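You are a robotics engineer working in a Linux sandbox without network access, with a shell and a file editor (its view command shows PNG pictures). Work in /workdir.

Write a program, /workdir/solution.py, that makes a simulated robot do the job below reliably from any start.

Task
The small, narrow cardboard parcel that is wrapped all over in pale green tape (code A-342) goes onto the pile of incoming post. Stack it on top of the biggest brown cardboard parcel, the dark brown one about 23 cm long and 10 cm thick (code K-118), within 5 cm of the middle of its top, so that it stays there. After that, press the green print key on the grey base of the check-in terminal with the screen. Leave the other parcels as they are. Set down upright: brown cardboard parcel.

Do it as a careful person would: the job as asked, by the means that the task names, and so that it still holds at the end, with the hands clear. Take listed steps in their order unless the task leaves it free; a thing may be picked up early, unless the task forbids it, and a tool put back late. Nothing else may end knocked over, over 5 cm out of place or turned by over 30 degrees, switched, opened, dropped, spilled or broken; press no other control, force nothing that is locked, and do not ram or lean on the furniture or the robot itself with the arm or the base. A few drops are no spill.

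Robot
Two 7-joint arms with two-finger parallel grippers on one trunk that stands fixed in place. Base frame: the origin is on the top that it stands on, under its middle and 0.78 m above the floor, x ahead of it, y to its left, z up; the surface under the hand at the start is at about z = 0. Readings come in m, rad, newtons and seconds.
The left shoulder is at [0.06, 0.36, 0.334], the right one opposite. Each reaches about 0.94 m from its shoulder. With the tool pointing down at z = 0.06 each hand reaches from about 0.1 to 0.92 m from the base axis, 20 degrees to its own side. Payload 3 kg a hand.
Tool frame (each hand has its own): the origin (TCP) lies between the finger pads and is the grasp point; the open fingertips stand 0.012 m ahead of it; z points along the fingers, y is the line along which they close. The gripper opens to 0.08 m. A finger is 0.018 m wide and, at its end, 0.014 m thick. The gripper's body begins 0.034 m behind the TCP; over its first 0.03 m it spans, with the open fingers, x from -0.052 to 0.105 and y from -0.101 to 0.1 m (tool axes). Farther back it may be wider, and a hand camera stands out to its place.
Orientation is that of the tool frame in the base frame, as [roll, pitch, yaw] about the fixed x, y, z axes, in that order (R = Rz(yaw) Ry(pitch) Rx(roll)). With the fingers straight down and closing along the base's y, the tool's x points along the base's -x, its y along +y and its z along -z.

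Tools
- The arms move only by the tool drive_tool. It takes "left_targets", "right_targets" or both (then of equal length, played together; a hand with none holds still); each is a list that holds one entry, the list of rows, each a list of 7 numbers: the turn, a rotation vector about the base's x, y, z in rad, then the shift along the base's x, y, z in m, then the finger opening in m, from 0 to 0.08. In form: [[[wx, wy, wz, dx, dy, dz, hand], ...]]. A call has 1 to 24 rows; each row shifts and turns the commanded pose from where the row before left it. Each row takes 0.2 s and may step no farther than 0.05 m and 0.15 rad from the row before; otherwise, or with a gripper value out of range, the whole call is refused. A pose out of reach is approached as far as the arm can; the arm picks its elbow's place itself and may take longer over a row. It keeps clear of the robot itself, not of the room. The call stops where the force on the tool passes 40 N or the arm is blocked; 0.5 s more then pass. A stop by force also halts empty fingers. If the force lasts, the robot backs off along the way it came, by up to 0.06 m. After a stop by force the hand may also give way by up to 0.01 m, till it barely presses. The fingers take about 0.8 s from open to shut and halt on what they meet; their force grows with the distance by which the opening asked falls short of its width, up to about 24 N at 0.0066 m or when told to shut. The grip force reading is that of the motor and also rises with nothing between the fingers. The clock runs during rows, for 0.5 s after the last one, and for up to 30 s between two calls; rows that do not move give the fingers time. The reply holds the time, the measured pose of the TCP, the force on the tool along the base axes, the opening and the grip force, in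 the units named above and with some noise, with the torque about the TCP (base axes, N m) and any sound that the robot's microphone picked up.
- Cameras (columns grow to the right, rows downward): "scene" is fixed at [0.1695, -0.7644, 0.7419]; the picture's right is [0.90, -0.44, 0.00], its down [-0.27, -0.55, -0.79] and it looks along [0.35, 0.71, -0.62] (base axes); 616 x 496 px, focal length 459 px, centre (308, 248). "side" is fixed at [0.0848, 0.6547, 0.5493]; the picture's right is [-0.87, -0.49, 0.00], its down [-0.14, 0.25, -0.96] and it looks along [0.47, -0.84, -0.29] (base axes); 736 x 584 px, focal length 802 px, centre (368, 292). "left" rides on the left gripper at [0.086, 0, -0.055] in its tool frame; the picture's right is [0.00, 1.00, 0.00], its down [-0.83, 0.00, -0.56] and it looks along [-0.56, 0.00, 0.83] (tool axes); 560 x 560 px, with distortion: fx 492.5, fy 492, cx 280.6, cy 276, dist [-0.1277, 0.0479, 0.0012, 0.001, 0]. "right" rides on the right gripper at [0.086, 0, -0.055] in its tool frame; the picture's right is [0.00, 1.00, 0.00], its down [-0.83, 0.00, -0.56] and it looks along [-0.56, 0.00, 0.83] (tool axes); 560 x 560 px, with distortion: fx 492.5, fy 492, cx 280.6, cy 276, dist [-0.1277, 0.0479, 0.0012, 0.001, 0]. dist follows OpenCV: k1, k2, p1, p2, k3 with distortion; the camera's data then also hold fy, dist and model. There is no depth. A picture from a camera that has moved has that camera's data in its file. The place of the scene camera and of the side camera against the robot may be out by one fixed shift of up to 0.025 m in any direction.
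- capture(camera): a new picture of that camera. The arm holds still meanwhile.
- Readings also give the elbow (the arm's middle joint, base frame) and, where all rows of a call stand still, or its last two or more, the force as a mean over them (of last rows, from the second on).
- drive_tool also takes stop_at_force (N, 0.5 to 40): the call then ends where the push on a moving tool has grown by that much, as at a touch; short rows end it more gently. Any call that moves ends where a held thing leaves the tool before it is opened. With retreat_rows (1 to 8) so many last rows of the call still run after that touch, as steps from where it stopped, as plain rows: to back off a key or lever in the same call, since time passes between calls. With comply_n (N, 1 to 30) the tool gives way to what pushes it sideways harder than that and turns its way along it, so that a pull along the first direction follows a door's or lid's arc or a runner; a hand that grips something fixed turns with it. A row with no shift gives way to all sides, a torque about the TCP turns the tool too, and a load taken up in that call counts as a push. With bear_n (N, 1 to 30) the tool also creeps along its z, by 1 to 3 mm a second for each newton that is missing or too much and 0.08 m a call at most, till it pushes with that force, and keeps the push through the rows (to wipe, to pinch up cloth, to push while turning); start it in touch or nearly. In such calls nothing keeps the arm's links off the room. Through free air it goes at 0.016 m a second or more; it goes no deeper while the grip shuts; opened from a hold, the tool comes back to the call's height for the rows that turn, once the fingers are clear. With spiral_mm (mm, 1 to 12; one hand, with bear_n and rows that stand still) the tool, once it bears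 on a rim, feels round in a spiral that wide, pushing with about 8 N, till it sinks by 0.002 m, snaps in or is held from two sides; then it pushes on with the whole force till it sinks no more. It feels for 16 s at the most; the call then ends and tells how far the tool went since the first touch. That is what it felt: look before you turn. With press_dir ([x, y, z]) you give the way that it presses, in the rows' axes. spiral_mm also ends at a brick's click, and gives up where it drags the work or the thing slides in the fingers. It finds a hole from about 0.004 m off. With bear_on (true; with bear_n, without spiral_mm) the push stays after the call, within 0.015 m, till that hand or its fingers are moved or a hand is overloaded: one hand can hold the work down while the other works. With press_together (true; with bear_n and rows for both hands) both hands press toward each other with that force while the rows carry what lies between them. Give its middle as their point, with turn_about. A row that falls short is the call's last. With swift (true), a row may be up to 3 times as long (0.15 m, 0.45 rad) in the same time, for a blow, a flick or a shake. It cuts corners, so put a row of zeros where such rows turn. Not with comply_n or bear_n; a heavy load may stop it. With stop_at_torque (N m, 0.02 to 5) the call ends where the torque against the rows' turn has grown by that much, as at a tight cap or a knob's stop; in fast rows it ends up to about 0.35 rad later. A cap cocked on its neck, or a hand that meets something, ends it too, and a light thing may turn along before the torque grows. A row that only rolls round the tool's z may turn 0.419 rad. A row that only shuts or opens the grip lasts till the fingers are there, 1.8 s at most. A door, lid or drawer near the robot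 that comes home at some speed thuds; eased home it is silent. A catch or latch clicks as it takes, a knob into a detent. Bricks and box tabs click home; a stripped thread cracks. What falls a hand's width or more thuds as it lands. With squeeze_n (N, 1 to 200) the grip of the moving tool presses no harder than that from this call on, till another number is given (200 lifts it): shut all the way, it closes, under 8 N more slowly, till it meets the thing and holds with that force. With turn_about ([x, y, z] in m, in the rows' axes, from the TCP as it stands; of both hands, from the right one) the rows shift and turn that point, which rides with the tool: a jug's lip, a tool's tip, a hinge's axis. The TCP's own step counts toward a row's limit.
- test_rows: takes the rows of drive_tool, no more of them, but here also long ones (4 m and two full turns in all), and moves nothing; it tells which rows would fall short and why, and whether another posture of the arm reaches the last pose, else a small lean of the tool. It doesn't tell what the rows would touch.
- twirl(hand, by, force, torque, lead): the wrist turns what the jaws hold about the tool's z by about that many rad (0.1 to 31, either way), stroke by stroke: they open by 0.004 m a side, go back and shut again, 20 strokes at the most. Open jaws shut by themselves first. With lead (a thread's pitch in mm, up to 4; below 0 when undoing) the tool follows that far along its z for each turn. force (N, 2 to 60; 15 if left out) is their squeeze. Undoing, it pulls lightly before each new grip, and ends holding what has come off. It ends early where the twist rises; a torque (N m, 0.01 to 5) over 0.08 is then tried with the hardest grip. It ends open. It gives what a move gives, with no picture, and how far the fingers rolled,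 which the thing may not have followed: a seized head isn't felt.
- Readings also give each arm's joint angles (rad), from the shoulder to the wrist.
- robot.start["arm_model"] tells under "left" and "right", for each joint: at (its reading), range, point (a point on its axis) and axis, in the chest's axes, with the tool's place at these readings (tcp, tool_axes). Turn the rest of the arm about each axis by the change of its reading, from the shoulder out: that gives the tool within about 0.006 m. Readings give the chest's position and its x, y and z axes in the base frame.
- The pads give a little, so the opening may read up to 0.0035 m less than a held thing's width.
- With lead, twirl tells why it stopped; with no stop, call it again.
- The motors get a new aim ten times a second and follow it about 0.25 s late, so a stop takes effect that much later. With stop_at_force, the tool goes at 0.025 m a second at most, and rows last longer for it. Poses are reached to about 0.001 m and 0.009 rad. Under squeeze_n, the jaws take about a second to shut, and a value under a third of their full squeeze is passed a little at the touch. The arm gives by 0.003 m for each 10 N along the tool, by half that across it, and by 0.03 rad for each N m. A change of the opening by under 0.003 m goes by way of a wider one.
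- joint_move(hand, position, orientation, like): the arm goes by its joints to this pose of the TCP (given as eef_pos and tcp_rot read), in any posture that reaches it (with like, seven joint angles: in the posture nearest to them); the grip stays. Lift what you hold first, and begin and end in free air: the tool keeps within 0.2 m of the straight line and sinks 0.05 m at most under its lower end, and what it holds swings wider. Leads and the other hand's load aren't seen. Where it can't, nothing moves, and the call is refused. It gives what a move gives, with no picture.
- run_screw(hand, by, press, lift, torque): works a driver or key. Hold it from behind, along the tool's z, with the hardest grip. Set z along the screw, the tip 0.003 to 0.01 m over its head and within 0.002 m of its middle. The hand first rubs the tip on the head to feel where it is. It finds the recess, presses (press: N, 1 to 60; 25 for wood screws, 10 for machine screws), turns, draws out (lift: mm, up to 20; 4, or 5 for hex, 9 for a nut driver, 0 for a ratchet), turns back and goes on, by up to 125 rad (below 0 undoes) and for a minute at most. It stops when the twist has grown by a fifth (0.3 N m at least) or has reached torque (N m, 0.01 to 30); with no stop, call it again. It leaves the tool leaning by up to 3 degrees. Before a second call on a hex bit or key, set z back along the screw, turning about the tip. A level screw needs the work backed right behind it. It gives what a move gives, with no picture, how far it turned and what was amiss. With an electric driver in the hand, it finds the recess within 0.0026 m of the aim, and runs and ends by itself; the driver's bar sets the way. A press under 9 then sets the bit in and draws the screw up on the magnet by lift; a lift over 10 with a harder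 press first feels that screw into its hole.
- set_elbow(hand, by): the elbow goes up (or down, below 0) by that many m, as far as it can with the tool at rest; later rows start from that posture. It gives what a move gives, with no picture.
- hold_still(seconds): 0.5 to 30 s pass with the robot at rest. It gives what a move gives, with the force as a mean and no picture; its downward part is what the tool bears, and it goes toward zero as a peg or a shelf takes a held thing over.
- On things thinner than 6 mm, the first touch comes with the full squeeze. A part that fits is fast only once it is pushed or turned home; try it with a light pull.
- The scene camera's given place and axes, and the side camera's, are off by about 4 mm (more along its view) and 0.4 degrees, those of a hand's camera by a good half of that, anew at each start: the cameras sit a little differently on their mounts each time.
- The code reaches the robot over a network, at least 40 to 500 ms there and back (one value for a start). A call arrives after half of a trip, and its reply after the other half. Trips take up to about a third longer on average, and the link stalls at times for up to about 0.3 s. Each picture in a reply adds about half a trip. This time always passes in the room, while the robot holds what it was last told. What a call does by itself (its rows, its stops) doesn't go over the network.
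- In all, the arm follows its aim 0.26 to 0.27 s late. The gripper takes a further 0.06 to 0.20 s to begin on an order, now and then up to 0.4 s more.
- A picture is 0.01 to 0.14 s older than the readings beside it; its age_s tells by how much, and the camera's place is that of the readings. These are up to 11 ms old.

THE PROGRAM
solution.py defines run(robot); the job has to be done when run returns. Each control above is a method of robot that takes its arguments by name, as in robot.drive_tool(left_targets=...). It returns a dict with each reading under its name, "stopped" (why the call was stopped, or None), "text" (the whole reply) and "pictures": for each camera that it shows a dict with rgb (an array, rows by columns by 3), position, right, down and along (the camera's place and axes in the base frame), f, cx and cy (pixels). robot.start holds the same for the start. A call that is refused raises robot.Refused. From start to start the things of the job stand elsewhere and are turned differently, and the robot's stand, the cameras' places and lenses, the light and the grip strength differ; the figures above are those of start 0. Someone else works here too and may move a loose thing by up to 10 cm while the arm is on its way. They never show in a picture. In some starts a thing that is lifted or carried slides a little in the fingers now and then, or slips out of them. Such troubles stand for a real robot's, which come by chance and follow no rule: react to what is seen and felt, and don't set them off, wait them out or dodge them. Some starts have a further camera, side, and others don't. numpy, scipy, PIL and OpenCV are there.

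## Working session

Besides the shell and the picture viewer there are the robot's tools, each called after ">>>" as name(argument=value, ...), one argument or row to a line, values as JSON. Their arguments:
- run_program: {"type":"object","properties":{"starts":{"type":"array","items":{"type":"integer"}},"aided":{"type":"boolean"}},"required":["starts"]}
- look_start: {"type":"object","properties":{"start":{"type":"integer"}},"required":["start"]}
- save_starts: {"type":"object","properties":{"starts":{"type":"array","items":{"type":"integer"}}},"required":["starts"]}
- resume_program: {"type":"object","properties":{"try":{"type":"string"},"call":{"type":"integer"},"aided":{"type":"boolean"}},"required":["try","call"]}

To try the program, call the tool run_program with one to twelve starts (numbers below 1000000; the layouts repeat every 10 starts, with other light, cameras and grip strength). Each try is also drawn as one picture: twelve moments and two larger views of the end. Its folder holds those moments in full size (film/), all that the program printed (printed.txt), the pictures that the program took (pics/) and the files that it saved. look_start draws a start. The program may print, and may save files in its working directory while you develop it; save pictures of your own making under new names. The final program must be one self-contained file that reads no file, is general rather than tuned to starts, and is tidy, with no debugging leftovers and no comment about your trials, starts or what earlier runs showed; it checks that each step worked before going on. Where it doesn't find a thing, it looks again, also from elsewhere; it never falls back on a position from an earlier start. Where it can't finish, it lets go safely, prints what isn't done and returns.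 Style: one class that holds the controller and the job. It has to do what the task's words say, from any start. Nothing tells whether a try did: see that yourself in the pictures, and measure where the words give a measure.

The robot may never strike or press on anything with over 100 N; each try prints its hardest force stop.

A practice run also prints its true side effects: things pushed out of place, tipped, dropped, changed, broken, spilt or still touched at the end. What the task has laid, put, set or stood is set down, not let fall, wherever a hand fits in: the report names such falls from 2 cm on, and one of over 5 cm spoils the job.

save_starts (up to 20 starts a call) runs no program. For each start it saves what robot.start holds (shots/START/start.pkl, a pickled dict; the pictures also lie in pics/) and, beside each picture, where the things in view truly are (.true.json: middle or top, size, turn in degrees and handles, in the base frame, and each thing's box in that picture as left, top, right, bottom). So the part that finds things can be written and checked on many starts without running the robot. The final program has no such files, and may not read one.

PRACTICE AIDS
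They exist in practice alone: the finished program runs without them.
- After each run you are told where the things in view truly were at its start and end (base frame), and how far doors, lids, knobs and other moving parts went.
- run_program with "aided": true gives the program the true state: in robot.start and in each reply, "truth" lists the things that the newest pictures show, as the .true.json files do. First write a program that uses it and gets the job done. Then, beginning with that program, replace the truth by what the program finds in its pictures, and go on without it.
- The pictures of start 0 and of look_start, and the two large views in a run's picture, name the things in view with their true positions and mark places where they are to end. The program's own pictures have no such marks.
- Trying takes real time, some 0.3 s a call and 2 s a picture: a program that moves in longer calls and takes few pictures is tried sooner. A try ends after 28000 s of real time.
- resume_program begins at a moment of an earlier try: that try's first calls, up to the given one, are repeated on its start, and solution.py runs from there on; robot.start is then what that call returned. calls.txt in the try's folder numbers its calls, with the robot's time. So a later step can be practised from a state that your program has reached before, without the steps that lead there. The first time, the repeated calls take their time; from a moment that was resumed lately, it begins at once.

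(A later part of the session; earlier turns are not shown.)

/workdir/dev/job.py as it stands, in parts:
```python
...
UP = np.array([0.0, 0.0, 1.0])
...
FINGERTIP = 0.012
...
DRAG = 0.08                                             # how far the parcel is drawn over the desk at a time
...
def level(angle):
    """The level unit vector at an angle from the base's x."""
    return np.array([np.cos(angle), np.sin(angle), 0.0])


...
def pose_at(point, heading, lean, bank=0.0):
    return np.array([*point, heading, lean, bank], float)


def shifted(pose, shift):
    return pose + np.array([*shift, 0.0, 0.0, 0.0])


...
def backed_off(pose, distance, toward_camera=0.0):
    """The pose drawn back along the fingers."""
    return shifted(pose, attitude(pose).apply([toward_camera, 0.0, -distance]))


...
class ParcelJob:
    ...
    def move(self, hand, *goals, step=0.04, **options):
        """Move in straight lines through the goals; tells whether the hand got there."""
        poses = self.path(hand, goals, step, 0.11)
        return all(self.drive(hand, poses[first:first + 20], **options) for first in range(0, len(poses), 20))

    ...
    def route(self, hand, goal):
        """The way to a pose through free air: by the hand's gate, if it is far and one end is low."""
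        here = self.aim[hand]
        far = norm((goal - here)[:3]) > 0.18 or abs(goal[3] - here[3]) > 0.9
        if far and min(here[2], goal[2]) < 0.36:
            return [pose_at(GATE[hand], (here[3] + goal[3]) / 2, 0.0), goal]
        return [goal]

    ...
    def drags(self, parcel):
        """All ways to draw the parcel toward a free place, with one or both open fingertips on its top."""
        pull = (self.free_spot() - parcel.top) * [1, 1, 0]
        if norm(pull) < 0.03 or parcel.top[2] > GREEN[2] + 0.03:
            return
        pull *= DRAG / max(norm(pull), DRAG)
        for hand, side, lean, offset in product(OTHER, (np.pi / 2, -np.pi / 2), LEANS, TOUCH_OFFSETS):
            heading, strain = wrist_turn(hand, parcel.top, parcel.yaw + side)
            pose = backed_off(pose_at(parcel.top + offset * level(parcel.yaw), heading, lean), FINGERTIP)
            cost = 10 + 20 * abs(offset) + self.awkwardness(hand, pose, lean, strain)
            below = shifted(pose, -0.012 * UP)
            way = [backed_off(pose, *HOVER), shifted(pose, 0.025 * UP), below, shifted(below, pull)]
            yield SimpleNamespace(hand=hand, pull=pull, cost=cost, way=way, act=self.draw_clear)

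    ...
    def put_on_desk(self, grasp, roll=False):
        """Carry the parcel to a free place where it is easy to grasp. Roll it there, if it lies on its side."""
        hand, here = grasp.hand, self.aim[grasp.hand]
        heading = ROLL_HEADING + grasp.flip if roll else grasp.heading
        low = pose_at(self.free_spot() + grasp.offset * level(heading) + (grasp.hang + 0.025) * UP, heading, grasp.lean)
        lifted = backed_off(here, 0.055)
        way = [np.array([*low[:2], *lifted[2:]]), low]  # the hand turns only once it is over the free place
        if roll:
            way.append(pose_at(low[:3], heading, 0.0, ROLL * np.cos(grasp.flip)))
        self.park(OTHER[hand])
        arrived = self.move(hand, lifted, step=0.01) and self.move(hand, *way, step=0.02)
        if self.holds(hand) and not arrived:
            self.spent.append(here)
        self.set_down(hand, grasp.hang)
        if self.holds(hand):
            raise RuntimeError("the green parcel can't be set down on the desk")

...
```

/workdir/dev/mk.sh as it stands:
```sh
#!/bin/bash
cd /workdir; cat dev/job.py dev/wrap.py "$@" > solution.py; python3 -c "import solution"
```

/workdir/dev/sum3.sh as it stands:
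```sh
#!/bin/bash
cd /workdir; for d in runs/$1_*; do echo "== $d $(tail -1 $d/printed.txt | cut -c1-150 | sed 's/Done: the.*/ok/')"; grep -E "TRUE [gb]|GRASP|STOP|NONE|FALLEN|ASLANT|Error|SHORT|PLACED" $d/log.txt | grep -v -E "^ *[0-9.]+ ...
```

```bash
cd /workdir && python3 - <<'E'
s=open('dev/job.py').read()
s=s.replace("(grasp.hang + 0.025) * UP, heading, grasp.lean)","(grasp.hang + 0.05) * UP, heading, grasp.lean)")
s=s.replace("""        pull *= DRAG / max(norm(pull), DRAG)
        for hand, side""","""        across = level(parcel.yaw + np.pi / 2)
        rear = parcel.top - 0.018 * across * (across @ pull) / norm(pull)   # pressed here, it doesn't tip as it slides
        pull *= DRAG / max(norm(pull), DRAG)
        for hand, side""")
s=s.replace("pose = backed_off(pose_at(parcel.top + offset * level(parcel.yaw), heading, lean), FINGERTIP)","pose = backed_off(pose_at(rear + offset * level(parcel.yaw), heading, lean), FINGERTIP)")
s=s.replace("""            here = self.aim[hand]
            self.move(hand, *[here] * 6, shifted(here, drag.pull), step=0.006, bear_n=8.0, press_dir=[0, 0, -1])
""","""            way = [self.aim[hand]] * 6 + [shifted(self.aim[hand], drag.pull)]
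            self.move(hand, *way, step=0.006, bear_n=8.0, press_dir=[0, 0, -1], stop_at_force=20.0)
""")
open('dev/job.py','w').write(s)
E
awk 'length>120{print FILENAME": "FNR": "length}' dev/job.py; cat dev/wrap.py; bash dev/mk.sh dev/corner.py
```

```text
# ======================= development wrapper =======================
import pickle as _pk, sys as _sys, traceback as _tb
_LOG=[]
def L(*a): _LOG.append(' '.join(str(x) for x in a))
def _f(v,n=3): return '('+' '.join(('%.'+str(n)+'f')%x for x in v)+')'
def _caller():
    f=_sys._getframe(2); names=[]
    while f and len(names)<3:
        n=f.f_code.co_name
        if n not in('move','travel','drive','feel','look','<genexpr>','<listcomp>'): names.append(n)
        f=f.f_back
    return names[0]
_T={}
def _truth(r):
    for t in r.get('truth') or []:
        k=None
        if t['name']=='cardboard parcel' and abs(t['size'][0]-.067)<.002: k='g'
        if t['name']=='cardboard parcel' and t['size'][1]>.2: k='b'
        if t['name']=='print key': k='k'
        if k:
            o=_T.get(k); t.setdefault('yaw',0); t.setdefault('tilt',0)
            if not o or norm(np.subtract(t['centre'],o['centre']))>.004 or abs(t['yaw']-o['yaw'])>2 or abs(t['tilt']-o['tilt'])>2: L('  TRUE',k,t['centre'],t['yaw'],t['tilt'])
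            _T[k]=t
def _err(b,k):
    if b is None: return 'NONE'
    s='%s %.0f misfit %.1f fill %.2f%s%s'%(_f(b.top),np.degrees(b.yaw),b.misfit*1e3,b.filled,' FALLEN'*bool(b.fallen),' ASLANT %.0f'%np.degrees(np.arccos(b.turn[2,2])) if is_aslant(b) else '')
    if k in _T:
        t=_T[k]; h=np.radians(t['yaw']+90); h=b.yaw if t['tilt']>10 else h; d=b.top-t['centre']-b.turn[:,2]*(.0355 if k=='g' else .042)
        s+=' ERR along %.1f lat %.1f z %.1f yaw %.1f'%(1e3*d@level(h),1e3*d@level(h+np.pi/2),1e3*d[2],np.degrees(wrap(b.yaw-h,np.pi)))
    return s
_sg,_sb=see_green,see_brown
def see_green(*a,**k):
    b=_sg(*a,**k); L('  see_green',_err(b,'g')); return b
def see_brown(*a,**k):
    b=_sb(*a,**k); L('  see_brown',_err(b,'b')); return b
class Dev(ParcelJob):
    shots=[]; ntest=0
    def drive(s,hand,rows,**o):
        ok=ParcelJob.drive(s,hand,rows,**o); n=s.now
        heard=[l for l in n['text'].split('\n') if 'heard' in l]
        L('%5.1f'%n['time_s'],_caller(),hand[0],len(rows),_f(n[hand+'_eef_pos']),'w %.4f'%n[hand+'_gripper_width'],'F',_f(n[hand+'_wrist_force'],1),'T',_f(n[hand+'_ft_torque'],2),'q',_f(n[hand+'_joint angles'],1),*heard,'miss',_f(1e3*(s.measured(hand)-rows[-1]),0),('STOP '+n['stopped'][:110]) if n['stopped'] else '')
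        return ok
    def move(s,hand,*g,**k):
        ok=ParcelJob.move(s,hand,*g,**k)
        if not ok: L('  SHORT of',_f(g[-1]),'at',_f(s.aim[hand]), '' if s.now['stopped'] else [l[:200] for l in s.now['text'].split('\n') if 'short' in l])
        return ok
    def look(s,hand):
        r=s.robot.capture(camera=hand); tag=_caller(); L('  look',hand[0],tag,'#%d'%len(s.shots)); _truth(r)
        s.shots.append((tag,hand,r['pictures'][hand],r.get('truth'),{k:v for k,v in s.now.items() if k not in('pictures','truth','text','arm_model')}))
        return r['pictures'][hand]
    def reaches(s,*a): s.ntest+=1; return super().reaches(*a)
    def choose(s,p):
        s.ntest=0; g=super().choose(p); L('  GRASP' if hasattr(g,'depth') else '  GRASP(drag) '+_f(g.way[2],2),{k:(round(float(v),2) if not isinstance(v,str) else v) for k,v in vars(g).items() if k not in('depth','hang','flip','way','act','pull')} if g else None,'tests',s.ntest); return g
    def measure_brown(s,*a,**k):
        b=super().measure_brown(*a,**k); L('  measure_brown',_err(b,'b')); return b
    def look_at_stack(s):
        b=super().look_at_stack(); L('  look_at_stack',_err(b,'g')); return b
    def find_key(s):
        k=super().find_key(); L('  key',_f(k),'ERR '+_f(1e3*(k-_T['k']['centre']-UP*.005),1) if 'k' in _T else ''); return k
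def run(robot):
    _LOG.clear(); _T.clear(); Dev.shots=[]; _truth(robot.start)
    try: Dev(robot).run()
    except Exception: L(_tb.format_exc()); print(_tb.format_exc()[-400:])
    finally:
        open('log.txt','w').write('\n'.join(_LOG)+'\n'); _pk.dump(Dev.shots,open('shots.pkl','wb'))
```

>>> run_program(
  starts=[2200,2201,2202,2203,2204,2205,2206,2207,2208,2209,2210,2211],
  aided=true,
)

```text
start 2200: the program ran to its end; ended at 219 s after 130 calls; force stops 0; side effects: none; picture: runs/043_start2200/film.png
truly, at the start (base frame, m): cardboard parcel middle [0.32, -0.404, 0.036], turned -75.0 degrees; cardboard parcel middle [0.607, 0.177, 0.196], turned -105.0 degrees; print key middle [0.532, -0.195, 0.049], slid to -0.0 (shut 0.0, open 0.003); large padded mailer middle [0.584, 0.204, 0.122], turned -95.0 degrees; padded mailer middle [0.609, 0.172, 0.118], turned -95.0 degrees; dark mailing bag middle [0.52, 0.256, 0.087], turned -74.0 degrees; terminal power switch middle [0.536, -0.13, 0.048], turned to 12.0 degrees (shut -12.0, open 12.0); scanner plug middle [0.635, -0.135, 0.069], turned -90.0 degrees; cardboard parcel middle [0.702, 0.065, 0.056], turned -86.0 degrees; padded mailer middle [0.446, 0.16, 0.007], turned -118.0 degrees; cardboard parcel middle [0.442, 0.268, 0.04], turned -65.0 degrees; scanner cord middle [0.33, -0.025, 0.01]
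truly, at the end (base frame, m): cardboard parcel middle [0.608, 0.173, 0.273], turned 74.0 degrees; cardboard parcel middle [0.607, 0.177, 0.196], turned -105.0 degrees; print key middle [0.532, -0.195, 0.049], slid to -0.0 (shut 0.0, open 0.003); large padded mailer middle [0.584, 0.204, 0.122], turned -95.0 degrees; padded mailer middle [0.609, 0.172, 0.118], turned -95.0 degrees; dark mailing bag middle [0.52, 0.256, 0.087], turned -74.0 degrees
truly, parts that move: print key slides from 0 (shut) to 3 (open) mm: -0 at the start, -0 to 3 on the way, -0 at the end; terminal power switch turns from -12 (shut) to 12 (open) degrees: 12 at the start, 12 to 12 on the way, 12 at the end; mode dial turns from -40 (shut) to 40 (open) degrees: -40 at the start, -40 to -40 on the way, -40 at the end; undo key slides from 0 (shut) to 3 (open) mm: -0 at the start, -0 to -0 on the way, -0 at the end; feed key slides from 0 (shut) to 3 (open) mm: -0 at the start, -0 to -0 on the way, -0 at the end; printer lid turns from 0 (shut) to 105 (open) degrees: -0 at the start, -0 to -0 on the way, -0 at the end; parcel scale tare button slides from 0 (shut) to 2 (open) mm: -0 at the start, -0 to -0 on the way, -0 at the end
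Done: the green parcel stands on the brown one and the print key was pressed.

start 2201: the program ran to its end; ended at 143 s after 98 calls; force stops 1, the hardest at 40 N; side effects: none; picture: runs/043_start2201/film.png
truly, at the start (base frame, m): cardboard parcel middle [0.234, -0.271, 0.036], turned -159.0 degrees; cardboard parcel middle [0.607, 0.227, 0.196], turned -105.0 degrees; print key middle [0.532, -0.145, 0.049], slid to -0.0 (shut 0.0, open 0.003); parcel terminal plug middle [0.77, -0.38, 0.16], turned -90.0 degrees; large padded mailer middle [0.584, 0.254, 0.122], turned -95.0 degrees; padded mailer middle [0.609, 0.222, 0.118], turned -95.0 degrees
truly, at the end (base frame, m): cardboard parcel middle [0.605, 0.226, 0.274], turned -105.0 degrees; cardboard parcel middle [0.607, 0.227, 0.196], turned -105.0 degrees; print key middle [0.532, -0.145, 0.049], slid to -0.0 (shut 0.0, open 0.003); large padded mailer middle [0.584, 0.254, 0.122], turned -95.0 degrees; padded mailer middle [0.609, 0.222, 0.118], turned -95.0 degrees; dark mailing bag middle [0.52, 0.306, 0.087], turned -74.0 degrees
truly, parts that move: print key slides from 0 (shut) to 3 (open) mm: -0 at the start, -0 to 3 on the way, -0 at the end; mode dial turns from -40 (shut) to 40 (open) degrees: -40 at the start, -40 to -40 on the way, -40 at the end; undo key slides from 0 (shut) to 3 (open) mm: -0 at the start, -0 to -0 on the way, -0 at the end; terminal power switch turns from -12 (shut) to 12 (open) degrees: 12 at the start, 12 to 12 on the way, 12 at the end; feed key slides from 0 (shut) to 3 (open) mm: -0 at the start, -0 to -0 on the way, -0 at the end; printer lid turns from 0 (shut) to 105 (open) degrees: -0 at the start, -0 to -0 on the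 way, -0 at the end
Done: the green parcel stands on the brown one and the print key was pressed.

start 2202: the program ran to its end; ended at 147 s after 85 calls; force stops 0; side effects: none; picture: runs/043_start2202/film.png
truly, at the start (base frame, m): cardboard parcel middle [0.26, -0.291, 0.036], turned 102.0 degrees; cardboard parcel middle [0.607, 0.227, 0.196], turned -105.0 degrees; print key middle [0.532, -0.145, 0.049], slid to -0.0 (shut 0.0, open 0.003); large padded mailer middle [0.584, 0.254, 0.122], turned -95.0 degrees; padded mailer middle [0.609, 0.222, 0.118], turned -95.0 degrees; parcel terminal plug middle [0.77, -0.38, 0.16], turned -90.0 degrees; mode dial middle [0.548, -0.262, 0.054], turned to -40.0 degrees (shut -40.0, open 40.0); undo key middle [0.532, -0.192, 0.049], slid to -0.0 (shut 0.0, open 0.003); dark mailing bag middle [0.52, 0.306, 0.087], turned -74.0 degrees; scanner plug middle [0.635, -0.085, 0.069], turned -90.0 degrees
truly, at the end (base frame, m): cardboard parcel middle [0.605, 0.22, 0.273], turned -105.0 degrees; cardboard parcel middle [0.607, 0.227, 0.196], turned -105.0 degrees; print key middle [0.532, -0.145, 0.049], slid to -0.0 (shut 0.0, open 0.003); large padded mailer middle [0.584, 0.254, 0.122], turned -95.0 degrees; padded mailer middle [0.609, 0.222, 0.118], turned -95.0 degrees; dark mailing bag middle [0.52, 0.306, 0.087], turned -74.0 degrees
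truly, parts that move: print key slides from 0 (shut) to 3 (open) mm: -0 at the start, -0 to 3 on the way, -0 at the end; mode dial turns from -40 (shut) to 40 (open) degrees: -40 at the start, -40 to -40 on the way, -40 at the end; undo key slides from 0 (shut) to 3 (open) mm: -0 at the start, -0 to -0 on the way, -0 at the end; terminal power switch turns from -12 (shut) to 12 (open) degrees: 12 at the start, 12 to 12 on the way, 12 at the end; feed key slides from 0 (shut) to 3 (open) mm: -0 at the start, -0 to -0 on the way, -0 at the end; printer lid turns from 0 (shut) to 105 (open) degrees: -0 at the start, -0 to -0 on the way, -0 at the end
Done: the green parcel stands on the brown one and the print key was pressed.

start 2203: the program ran to its end; ended at 143 s after 80 calls; force stops 1, the hardest at 40 N; side effects: none; picture: runs/043_start2203/film.png
truly, at the start (base frame, m): cardboard parcel middle [0.327, -0.303, 0.036], turned -102.0 degrees; cardboard parcel middle [0.607, 0.227, 0.196], turned -105.0 degrees; print key middle [0.532, -0.145, 0.049], slid to -0.0 (shut 0.0, open 0.003); large padded mailer middle [0.584, 0.254, 0.122], turned -95.0 degrees; padded mailer middle [0.609, 0.222, 0.118], turned -95.0 degrees; parcel terminal plug middle [0.77, -0.38, 0.16], turned -90.0 degrees; dark mailing bag middle [0.52, 0.306, 0.087], turned -74.0 degrees; mode dial middle [0.548, -0.262, 0.054], turned to -40.0 degrees (shut -40.0, open 40.0); cardboard parcel middle [0.702, 0.115, 0.056], turned -86.0 degrees; cardboard parcel middle [0.589, 0.306, 0.035], turned -76.0 degrees; printer lid middle [0.639, -0.47, 0.085], turned to -0.0 degrees (shut 0.0, open 105.0); undo key middle [0.532, -0.192, 0.049], slid to -0.0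 (shut 0.0, open 0.003); feed key middle [0.555, -0.5, 0.08], slid to -0.0 (shut 0.0, open 0.003); cardboard parcel middle [0.702, 0.355, 0.056], turned -98.0 degrees; cardboard parcel middle [0.442, 0.317, 0.04], turned -65.0 degrees; scanner plug middle [0.635, -0.085, 0.069], turned -90.0 degrees
truly, at the end (base frame, m): cardboard parcel middle [0.603, 0.219, 0.273], turned 75.0 degrees; cardboard parcel middle [0.607, 0.227, 0.196], turned -105.0 degrees; print key middle [0.532, -0.145, 0.049], slid to -0.0 (shut 0.0, open 0.003); large padded mailer middle [0.584, 0.254, 0.122], turned -95.0 degrees; padded mailer middle [0.609, 0.222, 0.118], turned -95.0 degrees; dark mailing bag middle [0.52, 0.306, 0.087], turned -74.0 degrees
truly, parts that move: print key slides from 0 (shut) to 3 (open) mm: -0 at the start, -0 to 3 on the way, -0 at the end; mode dial turns from -40 (shut) to 40 (open) degrees: -40 at the start, -40 to -40 on the way, -40 at the end; printer lid turns from 0 (shut) to 105 (open) degrees: -0 at the start, -0 to -0 on the way, -0 at the end; undo key slides from 0 (shut) to 3 (open) mm: -0 at the start, -0 to -0 on the way, -0 at the end; feed key slides from 0 (shut) to 3 (open) mm: -0 at the start, -0 to -0 on the way, -0 at the end; terminal power switch turns from -12 (shut) to 12 (open) degrees: 12 at the start, 12 to 12 on the way, 12 at the end; parcel scale tare button slides from 0 (shut) to 2 (open) mm: -0 at the start, -0 to -0 on the way, -0 at the end
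Done: the green parcel stands on the brown one and the print key was pressed.

start 2204: the program ran to its end; ended at 154 s after 80 calls; force stops 0; side effects: none; picture: runs/043_start2204/film.png
truly, at the start (base frame, m): cardboard parcel middle [0.34, -0.271, 0.036], turned -141.0 degrees; cardboard parcel middle [0.607, 0.227, 0.196], turned -105.0 degrees; print key middle [0.532, -0.145, 0.049], slid to -0.0 (shut 0.0, open 0.003); large padded mailer middle [0.584, 0.254, 0.122], turned -95.0 degrees; padded mailer middle [0.609, 0.222, 0.118], turned -95.0 degrees; parcel terminal plug middle [0.77, -0.38, 0.16], turned -90.0 degrees; printer lid middle [0.639, -0.47, 0.085], turned to -0.0 degrees (shut 0.0, open 105.0); feed key middle [0.555, -0.5, 0.08], slid to -0.0 (shut 0.0, open 0.003); dark mailing bag middle [0.52, 0.306, 0.087], turned -74.0 degrees
truly, at the end (base frame, m): cardboard parcel middle [0.605, 0.223, 0.273], turned -105.0 degrees; cardboard parcel middle [0.607, 0.227, 0.196], turned -105.0 degrees; print key middle [0.532, -0.145, 0.049], slid to -0.0 (shut 0.0, open 0.003); large padded mailer middle [0.584, 0.254, 0.122], turned -95.0 degrees; padded mailer middle [0.609, 0.222, 0.118], turned -95.0 degrees; dark mailing bag middle [0.52, 0.306, 0.087], turned -74.0 degrees
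truly, parts that move: print key slides from 0 (shut) to 3 (open) mm: -0 at the start, -0 to 3 on the way, -0 at the end; printer lid turns from 0 (shut) to 105 (open) degrees: -0 at the start, -0 to -0 on the way, -0 at the end; feed key slides from 0 (shut) to 3 (open) mm: -0 at the start, -0 to -0 on the way, -0 at the end; mode dial turns from -40 (shut) to 40 (open) degrees: -40 at the start, -40 to -40 on the way, -40 at the end; undo key slides from 0 (shut) to 3 (open) mm: -0 at the start, -0 to -0 on the way, -0 at the end; terminal power switch turns from -12 (shut) to 12 (open) degrees: 12 at the start, 12 to 12 on the way, 12 at the end; parcel scale tare button slides from 0 (shut) to 2 (open) mm: -0 at the start, -0 to -0 on the way, -0 at the end
Done: the green parcel stands on the brown one and the print key was pressed.

start 2205: the program ran to its end; ended at 140 s after 70 calls; force stops 0; side effects: none; picture: runs/043_start2205/film.png
truly, at the start (base frame, m): cardboard parcel middle [0.313, -0.379, 0.036], turned -157.0 degrees; cardboard parcel middle [0.607, 0.227, 0.196], turned -105.0 degrees; print key middle [0.532, -0.145, 0.049], slid to -0.0 (shut 0.0, open 0.003); parcel terminal plug middle [0.77, -0.38, 0.16], turned -90.0 degrees; printer lid middle [0.639, -0.47, 0.085], turned to -0.0 degrees (shut 0.0, open 105.0); large padded mailer middle [0.584, 0.254, 0.122], turned -95.0 degrees; mode dial middle [0.548, -0.262, 0.054], turned to -40.0 degrees (shut -40.0, open 40.0); padded mailer middle [0.609, 0.222, 0.118], turned -95.0 degrees; feed key middle [0.555, -0.5, 0.08], slid to -0.0 (shut 0.0, open 0.003); undo key middle [0.532, -0.192, 0.049], slid to -0.0 (shut 0.0, open 0.003)
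truly, at the end (base frame, m): cardboard parcel middle [0.605, 0.224, 0.273], turned -106.0 degrees; cardboard parcel middle [0.607, 0.227, 0.196], turned -105.0 degrees; print key middle [0.532, -0.145, 0.049], slid to -0.0 (shut 0.0, open 0.003); large padded mailer middle [0.584, 0.254, 0.122], turned -95.0 degrees; padded mailer middle [0.609, 0.222, 0.118], turned -95.0 degrees; dark mailing bag middle [0.52, 0.306, 0.087], turned -74.0 degrees
truly, parts that move: print key slides from 0 (shut) to 3 (open) mm: -0 at the start, -0 to 3 on the way, -0 at the end; printer lid turns from 0 (shut) to 105 (open) degrees: -0 at the start, -0 to -0 on the way, -0 at the end; mode dial turns from -40 (shut) to 40 (open) degrees: -40 at the start, -40 to -40 on the way, -40 at the end; feed key slides from 0 (shut) to 3 (open) mm: -0 at the start, -0 to -0 on the way, -0 at the end; undo key slides from 0 (shut) to 3 (open) mm: -0 at the start, -0 to -0 on the way, -0 at the end; terminal power switch turns from -12 (shut) to 12 (open) degrees: 12 at the start, 12 to 12 on the way, 12 at the end
Done: the green parcel stands on the brown one and the print key was pressed.

start 2206: the program ran to its end; ended at 164 s after 90 calls; force stops 2, the hardest at 40 N; side effects: none; picture: runs/043_start2206/film.png
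truly, at the start (base frame, m): cardboard parcel middle [0.324, -0.219, 0.036], turned 9.0 degrees; cardboard parcel middle [0.607, 0.227, 0.196], turned -105.0 degrees; print key middle [0.532, -0.145, 0.049], slid to -0.0 (shut 0.0, open 0.003); large padded mailer middle [0.584, 0.254, 0.122], turned -95.0 degrees; padded mailer middle [0.609, 0.222, 0.118], turned -95.0 degrees; dark mailing bag middle [0.52, 0.306, 0.087], turned -74.0 degrees; cardboard parcel middle [0.702, 0.115, 0.056], turned -86.0 degrees; scanner plug middle [0.635, -0.085, 0.069], turned -90.0 degrees
truly, at the end (base frame, m): cardboard parcel middle [0.606, 0.224, 0.273], turned 74.0 degrees; cardboard parcel middle [0.607, 0.227, 0.196], turned -105.0 degrees; print key middle [0.532, -0.145, 0.049], slid to -0.0 (shut 0.0, open 0.003); large padded mailer middle [0.584, 0.254, 0.122], turned -95.0 degrees; padded mailer middle [0.609, 0.222, 0.118], turned -95.0 degrees; dark mailing bag middle [0.52, 0.306, 0.087], turned -74.0 degrees
truly, parts that move: print key slides from 0 (shut) to 3 (open) mm: -0 at the start, -0 to 3 on the way, -0 at the end; mode dial turns from -40 (shut) to 40 (open) degrees: -40 at the start, -40 to -40 on the way, -40 at the end; undo key slides from 0 (shut) to 3 (open) mm: -0 at the start, -0 to -0 on the way, -0 at the end; terminal power switch turns from -12 (shut) to 12 (open) degrees: 12 at the start, 12 to 12 on the way, 12 at the end; feed key slides from 0 (shut) to 3 (open) mm: -0 at the start, -0 to -0 on the way, -0 at the end; printer lid turns from 0 (shut) to 105 (open) degrees: -0 at the start, -0 to -0 on the way, -0 at the end
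Done: the green parcel stands on the brown one and the print key was pressed.

start 2207: the program ran to its end; ended at 237 s after 126 calls; force stops 0; side effects: none; picture: runs/043_start2207/film.png
truly, at the start (base frame, m): cardboard parcel middle [0.285, -0.417, 0.036], turned 138.0 degrees; cardboard parcel middle [0.607, 0.227, 0.196], turned -105.0 degrees; print key middle [0.532, -0.145, 0.049], slid to -0.0 (shut 0.0, open 0.003); feed key middle [0.555, -0.5, 0.08], slid to -0.0 (shut 0.0, open 0.003); printer lid middle [0.639, -0.47, 0.085], turned to -0.0 degrees (shut 0.0, open 105.0); parcel terminal plug middle [0.77, -0.38, 0.16], turned -90.0 degrees; mode dial middle [0.548, -0.262, 0.054], turned to -40.0 degrees (shut -40.0, open 40.0); label printer middle [0.61, -0.47, 0.039], turned -90.0 degrees; parcel scale middle [0.345, -0.64, 0.19], turned -90.0 degrees
truly, at the end (base frame, m): cardboard parcel middle [0.604, 0.224, 0.273], turned -105.0 degrees; cardboard parcel middle [0.607, 0.227, 0.196], turned -105.0 degrees; print key middle [0.532, -0.145, 0.049], slid to -0.0 (shut 0.0, open 0.003); large padded mailer middle [0.584, 0.254, 0.122], turned -95.0 degrees; padded mailer middle [0.609, 0.222, 0.118], turned -95.0 degrees; dark mailing bag middle [0.52, 0.306, 0.087], turned -74.0 degrees
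truly, parts that move: print key slides from 0 (shut) to 3 (open) mm: -0 at the start, -0 to 3 on the way, -0 at the end; feed key slides from 0 (shut) to 3 (open) mm: -0 at the start, -0 to -0 on the way, -0 at the end; printer lid turns from 0 (shut) to 105 (open) degrees: -0 at the start, -0 to -0 on the way, -0 at the end; mode dial turns from -40 (shut) to 40 (open) degrees: -40 at the start, -40 to -40 on the way, -40 at the end; undo key slides from 0 (shut) to 3 (open) mm: -0 at the start, -0 to -0 on the way, -0 at the end; terminal power switch turns from -12 (shut) to 12 (open) degrees: 12 at the start, 12 to 12 on the way, 12 at the end; parcel scale tare button slides from 0 (shut) to 2 (open) mm: -0 at the start, -0 to -0 on the way, -0 at the end
Done: the green parcel stands on the brown one and the print key was pressed.

start 2208: the program ran to its end; ended at 185 s after 121 calls; force stops 0; side effects: none; picture: runs/043_start2208/film.png
truly, at the start (base frame, m): cardboard parcel middle [0.216, -0.212, 0.036], turned -166.0 degrees; cardboard parcel middle [0.607, 0.277, 0.196], turned -105.0 degrees; print key middle [0.532, -0.095, 0.049], slid to -0.0 (shut 0.0, open 0.003); parcel terminal plug middle [0.77, -0.33, 0.16], turned -90.0 degrees; large padded mailer middle [0.584, 0.304, 0.122], turned -95.0 degrees; printer lid middle [0.639, -0.42, 0.085], turned to -0.0 degrees (shut 0.0, open 105.0); padded mailer middle [0.609, 0.272, 0.118], turned -95.0 degrees; feed key middle [0.555, -0.45, 0.08], slid to -0.0 (shut 0.0, open 0.003); label printer plug middle [0.77, -0.57, 0.16], turned -90.0 degrees; mode dial middle [0.548, -0.212, 0.054], turned to -40.0 degrees (shut -40.0, open 40.0); label printer middle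 [0.61, -0.42, 0.039], turned -90.0 degrees; parcel terminal cord middle [0.733, -0.316, 0.04]; dark mailing bag middle [0.52, 0.356, 0.087], turned -74.0 degrees
truly, at the end (base frame, m): cardboard parcel middle [0.603, 0.273, 0.273], turned -105.0 degrees; cardboard parcel middle [0.607, 0.277, 0.196], turned -106.0 degrees; print key middle [0.532, -0.095, 0.049], slid to -0.0 (shut 0.0, open 0.003); large padded mailer middle [0.584, 0.304, 0.122], turned -95.0 degrees; padded mailer middle [0.609, 0.272, 0.118], turned -95.0 degrees; dark mailing bag middle [0.52, 0.356, 0.087], turned -74.0 degrees; rubber stamp middle [0.31, -0.86, 0.129], turned -80.0 degrees
truly, parts that move: print key slides from 0 (shut) to 3 (open) mm: -0 at the start, -0 to 3 on the way, -0 at the end; printer lid turns from 0 (shut) to 105 (open) degrees: -0 at the start, -0 to -0 on the way, -0 at the end; feed key slides from 0 (shut) to 3 (open) mm: -0 at the start, -0 to -0 on the way, -0 at the end; mode dial turns from -40 (shut) to 40 (open) degrees: -40 at the start, -40 to -40 on the way, -40 at the end; terminal power switch turns from -12 (shut) to 12 (open) degrees: 12 at the start, 12 to 12 on the way, 12 at the end; undo key slides from 0 (shut) to 3 (open) mm: -0 at the start, -0 to -0 on the way, -0 at the end; parcel scale tare button slides from 0 (shut) to 2 (open) mm: -0 at the start, -0 to -0 on the way, -0 at the end
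Done: the green parcel stands on the brown one and the print key was pressed.

start 2209: the program ran to its end; ended at 188 s after 136 calls; force stops 0; side effects: none; picture: runs/043_start2209/film.png
truly, at the start (base frame, m): cardboard parcel middle [0.296, -0.291, 0.036], turned -124.0 degrees; cardboard parcel middle [0.607, 0.227, 0.196], turned -105.0 degrees; print key middle [0.532, -0.145, 0.049], slid to -0.0 (shut 0.0, open 0.003); large padded mailer middle [0.584, 0.254, 0.122], turned -95.0 degrees; padded mailer middle [0.609, 0.222, 0.118], turned -95.0 degrees; dark mailing bag middle [0.52, 0.306, 0.087], turned -74.0 degrees; mode dial middle [0.548, -0.262, 0.054], turned to -40.0 degrees (shut -40.0, open 40.0); undo key middle [0.532, -0.192, 0.049], slid to -0.0 (shut 0.0, open 0.003); cardboard parcel middle [0.702, 0.115, 0.056], turned -86.0 degrees; parcel terminal plug middle [0.77, -0.38, 0.16], turned -90.0 degrees; terminal power switch middle [0.536, -0.08, 0.048], turned to 12.0 degrees (shut -12.0, open 12.0); scanner plug middle [0.635, -0.085, 0.069], turned -90.0 degrees; cardboard parcel middle [0.589, 0.306, 0.035], turned -76.0 degrees; feed key middle [0.555, -0.5, 0.08], slid to -0.0 (shut 0.0, open 0.003)
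truly, at the end (base frame, m): cardboard parcel middle [0.604, 0.225, 0.274], turned -105.0 degrees; cardboard parcel middle [0.607, 0.227, 0.196], turned -105.0 degrees; print key middle [0.532, -0.145, 0.049], slid to -0.0 (shut 0.0, open 0.003); large padded mailer middle [0.584, 0.254, 0.122], turned -95.0 degrees; padded mailer middle [0.609, 0.222, 0.118], turned -95.0 degrees; dark mailing bag middle [0.52, 0.306, 0.087], turned -74.0 degrees
truly, parts that move: print key slides from 0 (shut) to 3 (open) mm: -0 at the start, -0 to 3 on the way, -0 at the end; mode dial turns from -40 (shut) to 40 (open) degrees: -40 at the start, -40 to -40 on the way, -40 at the end; undo key slides from 0 (shut) to 3 (open) mm: -0 at the start, -0 to -0 on the way, -0 at the end; terminal power switch turns from -12 (shut) to 12 (open) degrees: 12 at the start, 12 to 12 on the way, 12 at the end; feed key slides from 0 (shut) to 3 (open) mm: -0 at the start, -0 to -0 on the way, -0 at the end; printer lid turns from 0 (shut) to 105 (open) degrees: -0 at the start, -0 to -0 on the way, -0 at the end; parcel scale tare button slides from 0 (shut) to 2 (open) mm: -0 at the start, -0 to -0 on the way, -0 at the end
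Done: the green parcel stands on the brown one and the print key was pressed.

start 2210: the program ran to its end; ended at 154 s after 106 calls; force stops 0; side effects: none; picture: runs/043_start2210/film.png
truly, at the start (base frame, m): cardboard parcel middle [0.32, -0.404, 0.036], turned -75.0 degrees; cardboard parcel middle [0.607, 0.177, 0.196], turned -105.0 degrees; print key middle [0.532, -0.195, 0.049], slid to -0.0 (shut 0.0, open 0.003); parcel terminal plug middle [0.77, -0.43, 0.16], turned -90.0 degrees; mode dial middle [0.548, -0.312, 0.054], turned to -40.0 degrees (shut -40.0, open 40.0); feed key middle [0.555, -0.55, 0.08], slid to -0.0 (shut 0.0, open 0.003); printer lid middle [0.639, -0.52, 0.085], turned to -0.0 degrees (shut 0.0, open 105.0); undo key middle [0.532, -0.242, 0.049], slid to -0.0 (shut 0.0, open 0.003); large padded mailer middle [0.584, 0.204, 0.122], turned -95.0 degrees; padded mailer middle [0.609, 0.172, 0.118], turned -95.0 degrees; label printer middle [0.61, -0.52, 0.039], turned -90.0 degrees
truly, at the end (base frame, m): cardboard parcel middle [0.609, 0.174, 0.273], turned 75.0 degrees; cardboard parcel middle [0.607, 0.177, 0.196], turned -105.0 degrees; print key middle [0.532, -0.195, 0.049], slid to -0.0 (shut 0.0, open 0.003); large padded mailer middle [0.584, 0.204, 0.122], turned -95.0 degrees; padded mailer middle [0.609, 0.172, 0.118], turned -95.0 degrees; dark mailing bag middle [0.52, 0.256, 0.087], turned -74.0 degrees
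truly, parts that move: print key slides from 0 (shut) to 3 (open) mm: -0 at the start, -0 to 3 on the way, -0 at the end; mode dial turns from -40 (shut) to 40 (open) degrees: -40 at the start, -40 to -40 on the way, -40 at the end; feed key slides from 0 (shut) to 3 (open) mm: -0 at the start, -0 to -0 on the way, -0 at the end; printer lid turns from 0 (shut) to 105 (open) degrees: -0 at the start, -0 to -0 on the way, -0 at the end; undo key slides from 0 (shut) to 3 (open) mm: -0 at the start, -0 to -0 on the way, -0 at the end; terminal power switch turns from -12 (shut) to 12 (open) degrees: 12 at the start, 12 to 12 on the way, 12 at the end; parcel scale tare button slides from 0 (shut) to 2 (open) mm: -0 at the start, -0 to -0 on the way, -0 at the end
Done: the green parcel stands on the brown one and the print key was pressed.

start 2211: the program ran to its end; ended at 250 s after 170 calls; force stops 0; side effects: none; picture: runs/043_start2211/film.png
truly, at the start (base frame, m): cardboard parcel middle [0.234, -0.271, 0.036], turned -159.0 degrees; cardboard parcel middle [0.607, 0.227, 0.196], turned -105.0 degrees; print key middle [0.532, -0.145, 0.049], slid to -0.0 (shut 0.0, open 0.003); large padded mailer middle [0.584, 0.254, 0.122], turned -95.0 degrees; padded mailer middle [0.609, 0.222, 0.118], turned -95.0 degrees; cardboard parcel middle [0.702, 0.115, 0.056], turned -86.0 degrees; parcel terminal plug middle [0.77, -0.38, 0.16], turned -90.0 degrees; dark mailing bag middle [0.52, 0.306, 0.087], turned -74.0 degrees; mode dial middle [0.548, -0.262, 0.054], turned to -40.0 degrees (shut -40.0, open 40.0); undo key middle [0.532, -0.192, 0.049], slid to -0.0 (shut 0.0, open 0.003); scanner plug middle [0.635, -0.085,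 0.069], turned -90.0 degrees; printer lid middle [0.639, -0.47, 0.085], turned to -0.0 degrees (shut 0.0, open 105.0)
truly, at the end (base frame, m): cardboard parcel middle [0.604, 0.227, 0.274], turned -106.0 degrees; cardboard parcel middle [0.607, 0.227, 0.196], turned -105.0 degrees; print key middle [0.532, -0.145, 0.049], slid to -0.0 (shut 0.0, open 0.003); large padded mailer middle [0.584, 0.254, 0.122], turned -95.0 degrees; padded mailer middle [0.609, 0.222, 0.118], turned -95.0 degrees; dark mailing bag middle [0.52, 0.306, 0.087], turned -74.0 degrees; rubber stamp middle [0.31, -0.91, 0.129], turned -80.0 degrees
truly, parts that move: print key slides from 0 (shut) to 3 (open) mm: -0 at the start, -0 to 3 on the way, -0 at the end; mode dial turns from -40 (shut) to 40 (open) degrees: -40 at the start, -40 to -40 on the way, -40 at the end; undo key slides from 0 (shut) to 3 (open) mm: -0 at the start, -0 to -0 on the way, -0 at the end; printer lid turns from 0 (shut) to 105 (open) degrees: -0 at the start, -0 to -0 on the way, -0 at the end; terminal power switch turns from -12 (shut) to 12 (open) degrees: 12 at the start, 12 to 12 on the way, 12 at the end; feed key slides from 0 (shut) to 3 (open) mm: -0 at the start, -0 to -0 on the way, -0 at the end; parcel scale tare button slides from 0 (shut) to 2 (open) mm: -0 at the start, -0 to -0 on the way, -0 at the end
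Done: the green parcel stands on the brown one and the print key was pressed.
```

```bash
cd /workdir && cp dev/job_v5.py solution.py && bash dev/sum3.sh 043 140
```

```text
== runs/043_start2200 ok
 PLACED (0.337 -0.486 0.071) 17 for (0.328 -0.486 0.000)
 GRASP(drag) (0.34 -0.50 0.07 -1.22 -0.30 0.00) {'right', 14.0}
 72.7 draw_clear r 13 (0.337 -0.500 0.086) w 0.0802 F (1.1 0.1 0.7) q (-0.4 0.0 -0.1 2.8 0.4 0.6 0.4) STOP  10 (right hand): force
 SHORT of (0.337 -0.499 0.071 -1.219 -0.300 0.000) at (0.337 -0.500 0.086 -1.217 -0.300 0.001) 
 TRUE g [0.334, -0.418, 0.036] -66.0 0
 GRASP {'right', 0.43, -0.5, 0.0, 0.0, 4.69}
 TRUE g [0.322, -0.238, 0.036] -65.0 0
 GRASP {'left', -2.7, 0.0, 0.0, 1.0, 0.46}
 TRUE g [0.608, 0.173, 0.273] 74.0 3
== runs/043_start2201 ok
 PLACED (0.208 -0.323 0.071) 108 for (0.208 -0.325 0.000)
 GRASP(drag) (0.20 -0.33 0.07 -2.84 0.50 0.00) {'left', 11.94}
 69.6 draw_clear l 13 (0.198 -0.327 0.086) w 0.0799 F (0.3 1.0 -0.1) q (0.8 0.9 0.6 1.6 0.0 0.8 -1.7) STOP  10 (left hand): force
 SHORT of (0.196 -0.326 0.069 -2.841 0.500 0.000) at (0.198 -0.327 0.086 -2.840 0.503 -0.002) 
 TRUE g [0.264, -0.283, 0.036] -164.0 0
 GRASP {'left', -1.32, 0.0, 0.0, 1.0, 0.01}
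 TRUE g [0.605, 0.226, 0.274] -105.0 3
== runs/043_start2202 ok
 PLACED (0.246 -0.348 0.071) 14 for (0.245 -0.347 0.000)
 GRASP {'left', -2.89, 0.0, 0.0, 1.0, 0.47}
 66.3 put_on_pile SLIP
 TRUE g [0.247, -0.343, 0.036] 105.0 0
 GRASP {'left', -2.88, 0.0, 0.0, 1.0, 0.47}
 TRUE g [0.605, 0.22, 0.273] -105.0 3
== runs/043_start2203 ok
 PLACED (0.276 -0.363 0.071) 169 for (0.274 -0.361 0.000)
 GRASP {'left', -3.34, 0.0, 0.0, 1.0, 0.62}
 TRUE g [0.603, 0.219, 0.273] 75.0 3
== runs/043_start2204 ok
 PLACED (0.420 -0.316 0.071) 130 for (0.419 -0.321 0.000)
 GRASP {'left', -0.88, 0.0, 0.0, 1.0, 2.61}
 TRUE g [0.605, 0.223, 0.273] -105.0 3
== runs/043_start2205 ok
 PLACED (0.380 -0.367 0.071) 113 for (0.395 -0.364 0.000)
 GRASP {'left', -1.17, 0.0, 0.0, 1.0, 0.0}
 TRUE g [0.605, 0.224, 0.273] -106.0 3
== runs/043_start2206 ok
 PLACED (0.415 -0.220 0.071) 104 for (0.421 -0.224 0.000)
 GRASP {'left', -1.32, 0.0, 0.0, 1.0, 3.9}
 TRUE g [0.606, 0.224, 0.273] 74.0 3
== runs/043_start2207 ok
 PLACED (0.206 -0.442 0.071) 48 for (0.203 -0.444 0.000)
 GRASP {'left', -2.3, 0.5, -0.05, 0.0, 7.41}
 90.0 set_down SLIP
 TRUE g [0.314, -0.243, 0.036] 144.0 0
 GRASP {'left', -2.19, 0.0, 0.0, 1.0, 0.3}
 116.9 put_on_pile SLIP
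 TRUE g [0.305, -0.232, 0.036] 149.0 0
 GRASP {'left', -2.11, 0.0, 0.0, 1.0, 0.28}
 142.2 put_on_pile SLIP
 TRUE g [0.306, -0.23, 0.036] 145.0 0
 GRASP {'left', -2.16, 0.0, 0.0, 1.0, 0.3}
 TRUE g [0.604, 0.224, 0.273] -105.0 3
== runs/043_start2208 ok
 PLACED (0.206 -0.277 0.070) 105 for (0.206 -0.277 0.000)
 GRASP {'left', -1.32, 0.3, -0.05, 0.0, 7.5}
 TRUE g [0.324, -0.255, 0.036] -166.0 0
 GRASP {'left', -1.31, 0.0, 0.0, 1.0, 0.04}
 105.7 put_on_pile SLIP
 GRASP {'left', -1.27, 0.0, 0.0, 1.0, 0.03}
 TRUE g [0.603, 0.273, 0.273] -105.0 3
== runs/043_start2209 ok
 PLACED (0.221 -0.310 0.071) 147 for (0.207 -0.312 0.000)
 GRASP {'left', -0.56, -0.3, 0.0, 1.0, 2.72}
 58.7 put_on_pile SLIP
 GRASP {'left', -0.55, -0.3, 0.0, 1.0, 2.73}
 77.0 put_on_pile SLIP
 TRUE g [0.223, -0.301, 0.036] -129.0 0
 GRASP {'left', -0.68, 0.0, 0.03, 0.0, 5.47}
 97.0 put_on_desk SLIP
 TRUE g [0.269, -0.289, 0.036] -131.0 0
 GRASP {'left', -0.71, 0.0, 0.0, 1.0, 0.17}
 115.0 put_on_pile SLIP
 GRASP {'left', -0.7, 0.0, 0.0, 1.0, 0.17}
 TRUE g [0.604, 0.225, 0.274] -105.0 3
== runs/043_start2210 ok
 PLACED (0.319 -0.481 0.070) 16 for (0.313 -0.501 0.000)
 GRASP(drag) (0.32 -0.49 0.07 -1.25 0.50 0.00) {'left', 11.51}
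 56.4 draw_clear l 13 (0.321 -0.488 0.086) w 0.0799 F (-1.0 0.1 1.4) q (1.2 1.5 0.1 0.5 -0.2 0.7 0.1) STOP  10 (left hand): force
 SHORT of (0.321 -0.488 0.069 -1.253 0.500 0.000) at (0.321 -0.488 0.086 -1.255 0.497 0.002) 
 SHORT of (0.322 -0.408 0.086 -1.255 0.497 0.002) at (0.321 -0.477 0.086 -1.254 0.506 0.001) ['left hand out of reach, approached as far as 
 TRUE g [0.318, -0.465, 0.036] -73.0 0
 GRASP(drag) (0.37 -0.47 0.07 -1.29 0.50 0.00) {'left', 12.41}
 71.0 draw_clear l 13 (0.365 -0.468 0.086) w 0.0799 F (0.2 0.2 1.9) q (1.1 1.4 0.2 0.7 -0.2 0.6 -0.0) STOP  9 (left hand): force
 SHORT of (0.366 -0.468 0.069 -1.287 0.500 0.000) at (0.365 -0.468 0.086 -1.294 0.499 0.001) 
 TRUE g [0.316, -0.388, 0.036] -67.0 0
 GRASP {'left', -2.75, 0.0, 0.0, 1.0, 0.45}
 TRUE g [0.609, 0.174, 0.273] 75.0 3
== runs/043_start2211 ok
 PLACED (0.239 -0.356 0.071) 111 for (0.239 -0.365 0.000)
 GRASP {'left', -1.2, 0.0, 0.05, 0.0, 5.67}
 84.2 put_on_desk SLIP
 TRUE g [0.245, -0.363, 0.036] -159.0 0
 GRASP {'left', -1.19, 0.0, 0.03, 0.0, 5.31}
 105.6 put_on_desk SLIP
 TRUE g [0.249, -0.374, 0.036] -161.0 0
 GRASP {'left', -1.23, 0.0, 0.03, 0.0, 5.3}
 TRUE g [0.322, -0.241, 0.036] -161.0 0
 GRASP {'left', -1.23, 0.0, 0.0, 1.0, 0.02}
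 150.3 put_on_pile SLIP
 TRUE g [0.318, -0.239, 0.036] -158.0 0
 GRASP {'left', -1.18, 0.0, 0.0, 1.0, 0.0}
 170.2 put_on_pile SLIP
 GRASP {'left', -1.2, 0.0, 0.0, 1.0, 0.01}
 TRUE g [0.604, 0.227, 0.274] -106.0 3
```

```bash
cd /workdir && ls runs/043_start2201; for n in 2201 2203 2206; do echo == $n; head -42 runs/043_start$n/calls.txt | cut -c1-170 | grep -v test_rows; done
```

```text
calls.txt
film
film.png
log.txt
pics
printed.txt
shots.pkl
solution.py
== 2201
1 1.8 s drive_tool
2 3.6 s drive_tool
3 3.6 s capture
4 7.2 s drive_tool
6 10.4 s drive_tool
7 13.6 s drive_tool
8 13.7 s capture
9 16.1 s drive_tool
10 18.8 s drive_tool
11 21.6 s drive_tool
12 23.2 s drive_tool
13 24.6 s drive_tool
14 24.7 s capture
16 26.5 s drive_tool
17 26.6 s capture
18 28.8 s drive_tool
19 31.5 s drive_tool
20 35.1 s drive_tool
21 37.3 s drive_tool
22 38.7 s drive_tool
23 38.8 s capture
24 42.6 s drive_tool
25 45.8 s drive_tool
26 45.8 s capture
27 47.3 s drive_tool
28 47.3 s capture
29 48.5 s drive_tool
30 48.6 s capture
31 50.1 s drive_tool
32 53.5 s drive_tool
33 53.5 s capture
34 57.2 s drive_tool
== 2203
1 1.7 s drive_tool
2 3.6 s drive_tool
3 3.8 s capture
4 7.6 s drive_tool
6 11.1 s drive_tool
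7 13.6 s drive_tool
8 13.8 s capture
9 16.2 s drive_tool
10 19.0 s drive_tool
11 23.1 s drive_tool
12 25.6 s drive_tool
13 27.3 s drive_tool
14 27.5 s capture
16 29.2 s drive_tool
17 29.4 s capture
18 31.9 s drive_tool
19 34.9 s drive_tool
20 38.2 s drive_tool
21 39.9 s drive_tool
22 41.4 s drive_tool
23 41.6 s capture
24 44.7 s drive_tool
25 47.3 s drive_tool
26 47.4 s capture
27 49.0 s drive_tool
28 49.2 s capture
29 51.4 s drive_tool
30 51.6 s capture
31 54.1 s drive_tool
32 57.5 s drive_tool
33 57.7 s capture
34 61.6 s drive_tool
37 65.9 s drive_tool
38 69.8 s drive_tool
39 70.0 s capture
40 71.8 s drive_tool
41 72.0 s capture
42 73.6 s drive_tool
== 2206
1 2.1 s drive_tool
2 4.0 s drive_tool
3 4.2 s capture
4 7.9 s drive_tool
6 10.6 s drive_tool
7 12.8 s drive_tool
8 13.0 s capture
9 15.4 s drive_tool
10 18.2 s drive_tool
11 20.6 s drive_tool
12 22.6 s drive_tool
13 24.1 s drive_tool
14 24.3 s capture
16 28.9 s drive_tool
17 32.6 s drive_tool
18 32.8 s capture
19 35.3 s drive_tool
20 38.1 s drive_tool
21 40.9 s drive_tool
22 42.9 s drive_tool
23 44.4 s drive_tool
24 44.6 s capture
26 49.0 s drive_tool
27 52.7 s drive_tool
28 52.9 s capture
29 55.4 s drive_tool
30 58.3 s drive_tool
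31 63.5 s drive_tool
32 65.2 s drive_tool
33 66.7 s drive_tool
34 67.0 s capture
35 69.7 s drive_tool
36 71.9 s drive_tool
37 72.1 s capture
38 73.6 s drive_tool
39 73.8 s capture
40 75.5 s drive_tool
41 75.7 s capture
42 77.5 s drive_tool
```

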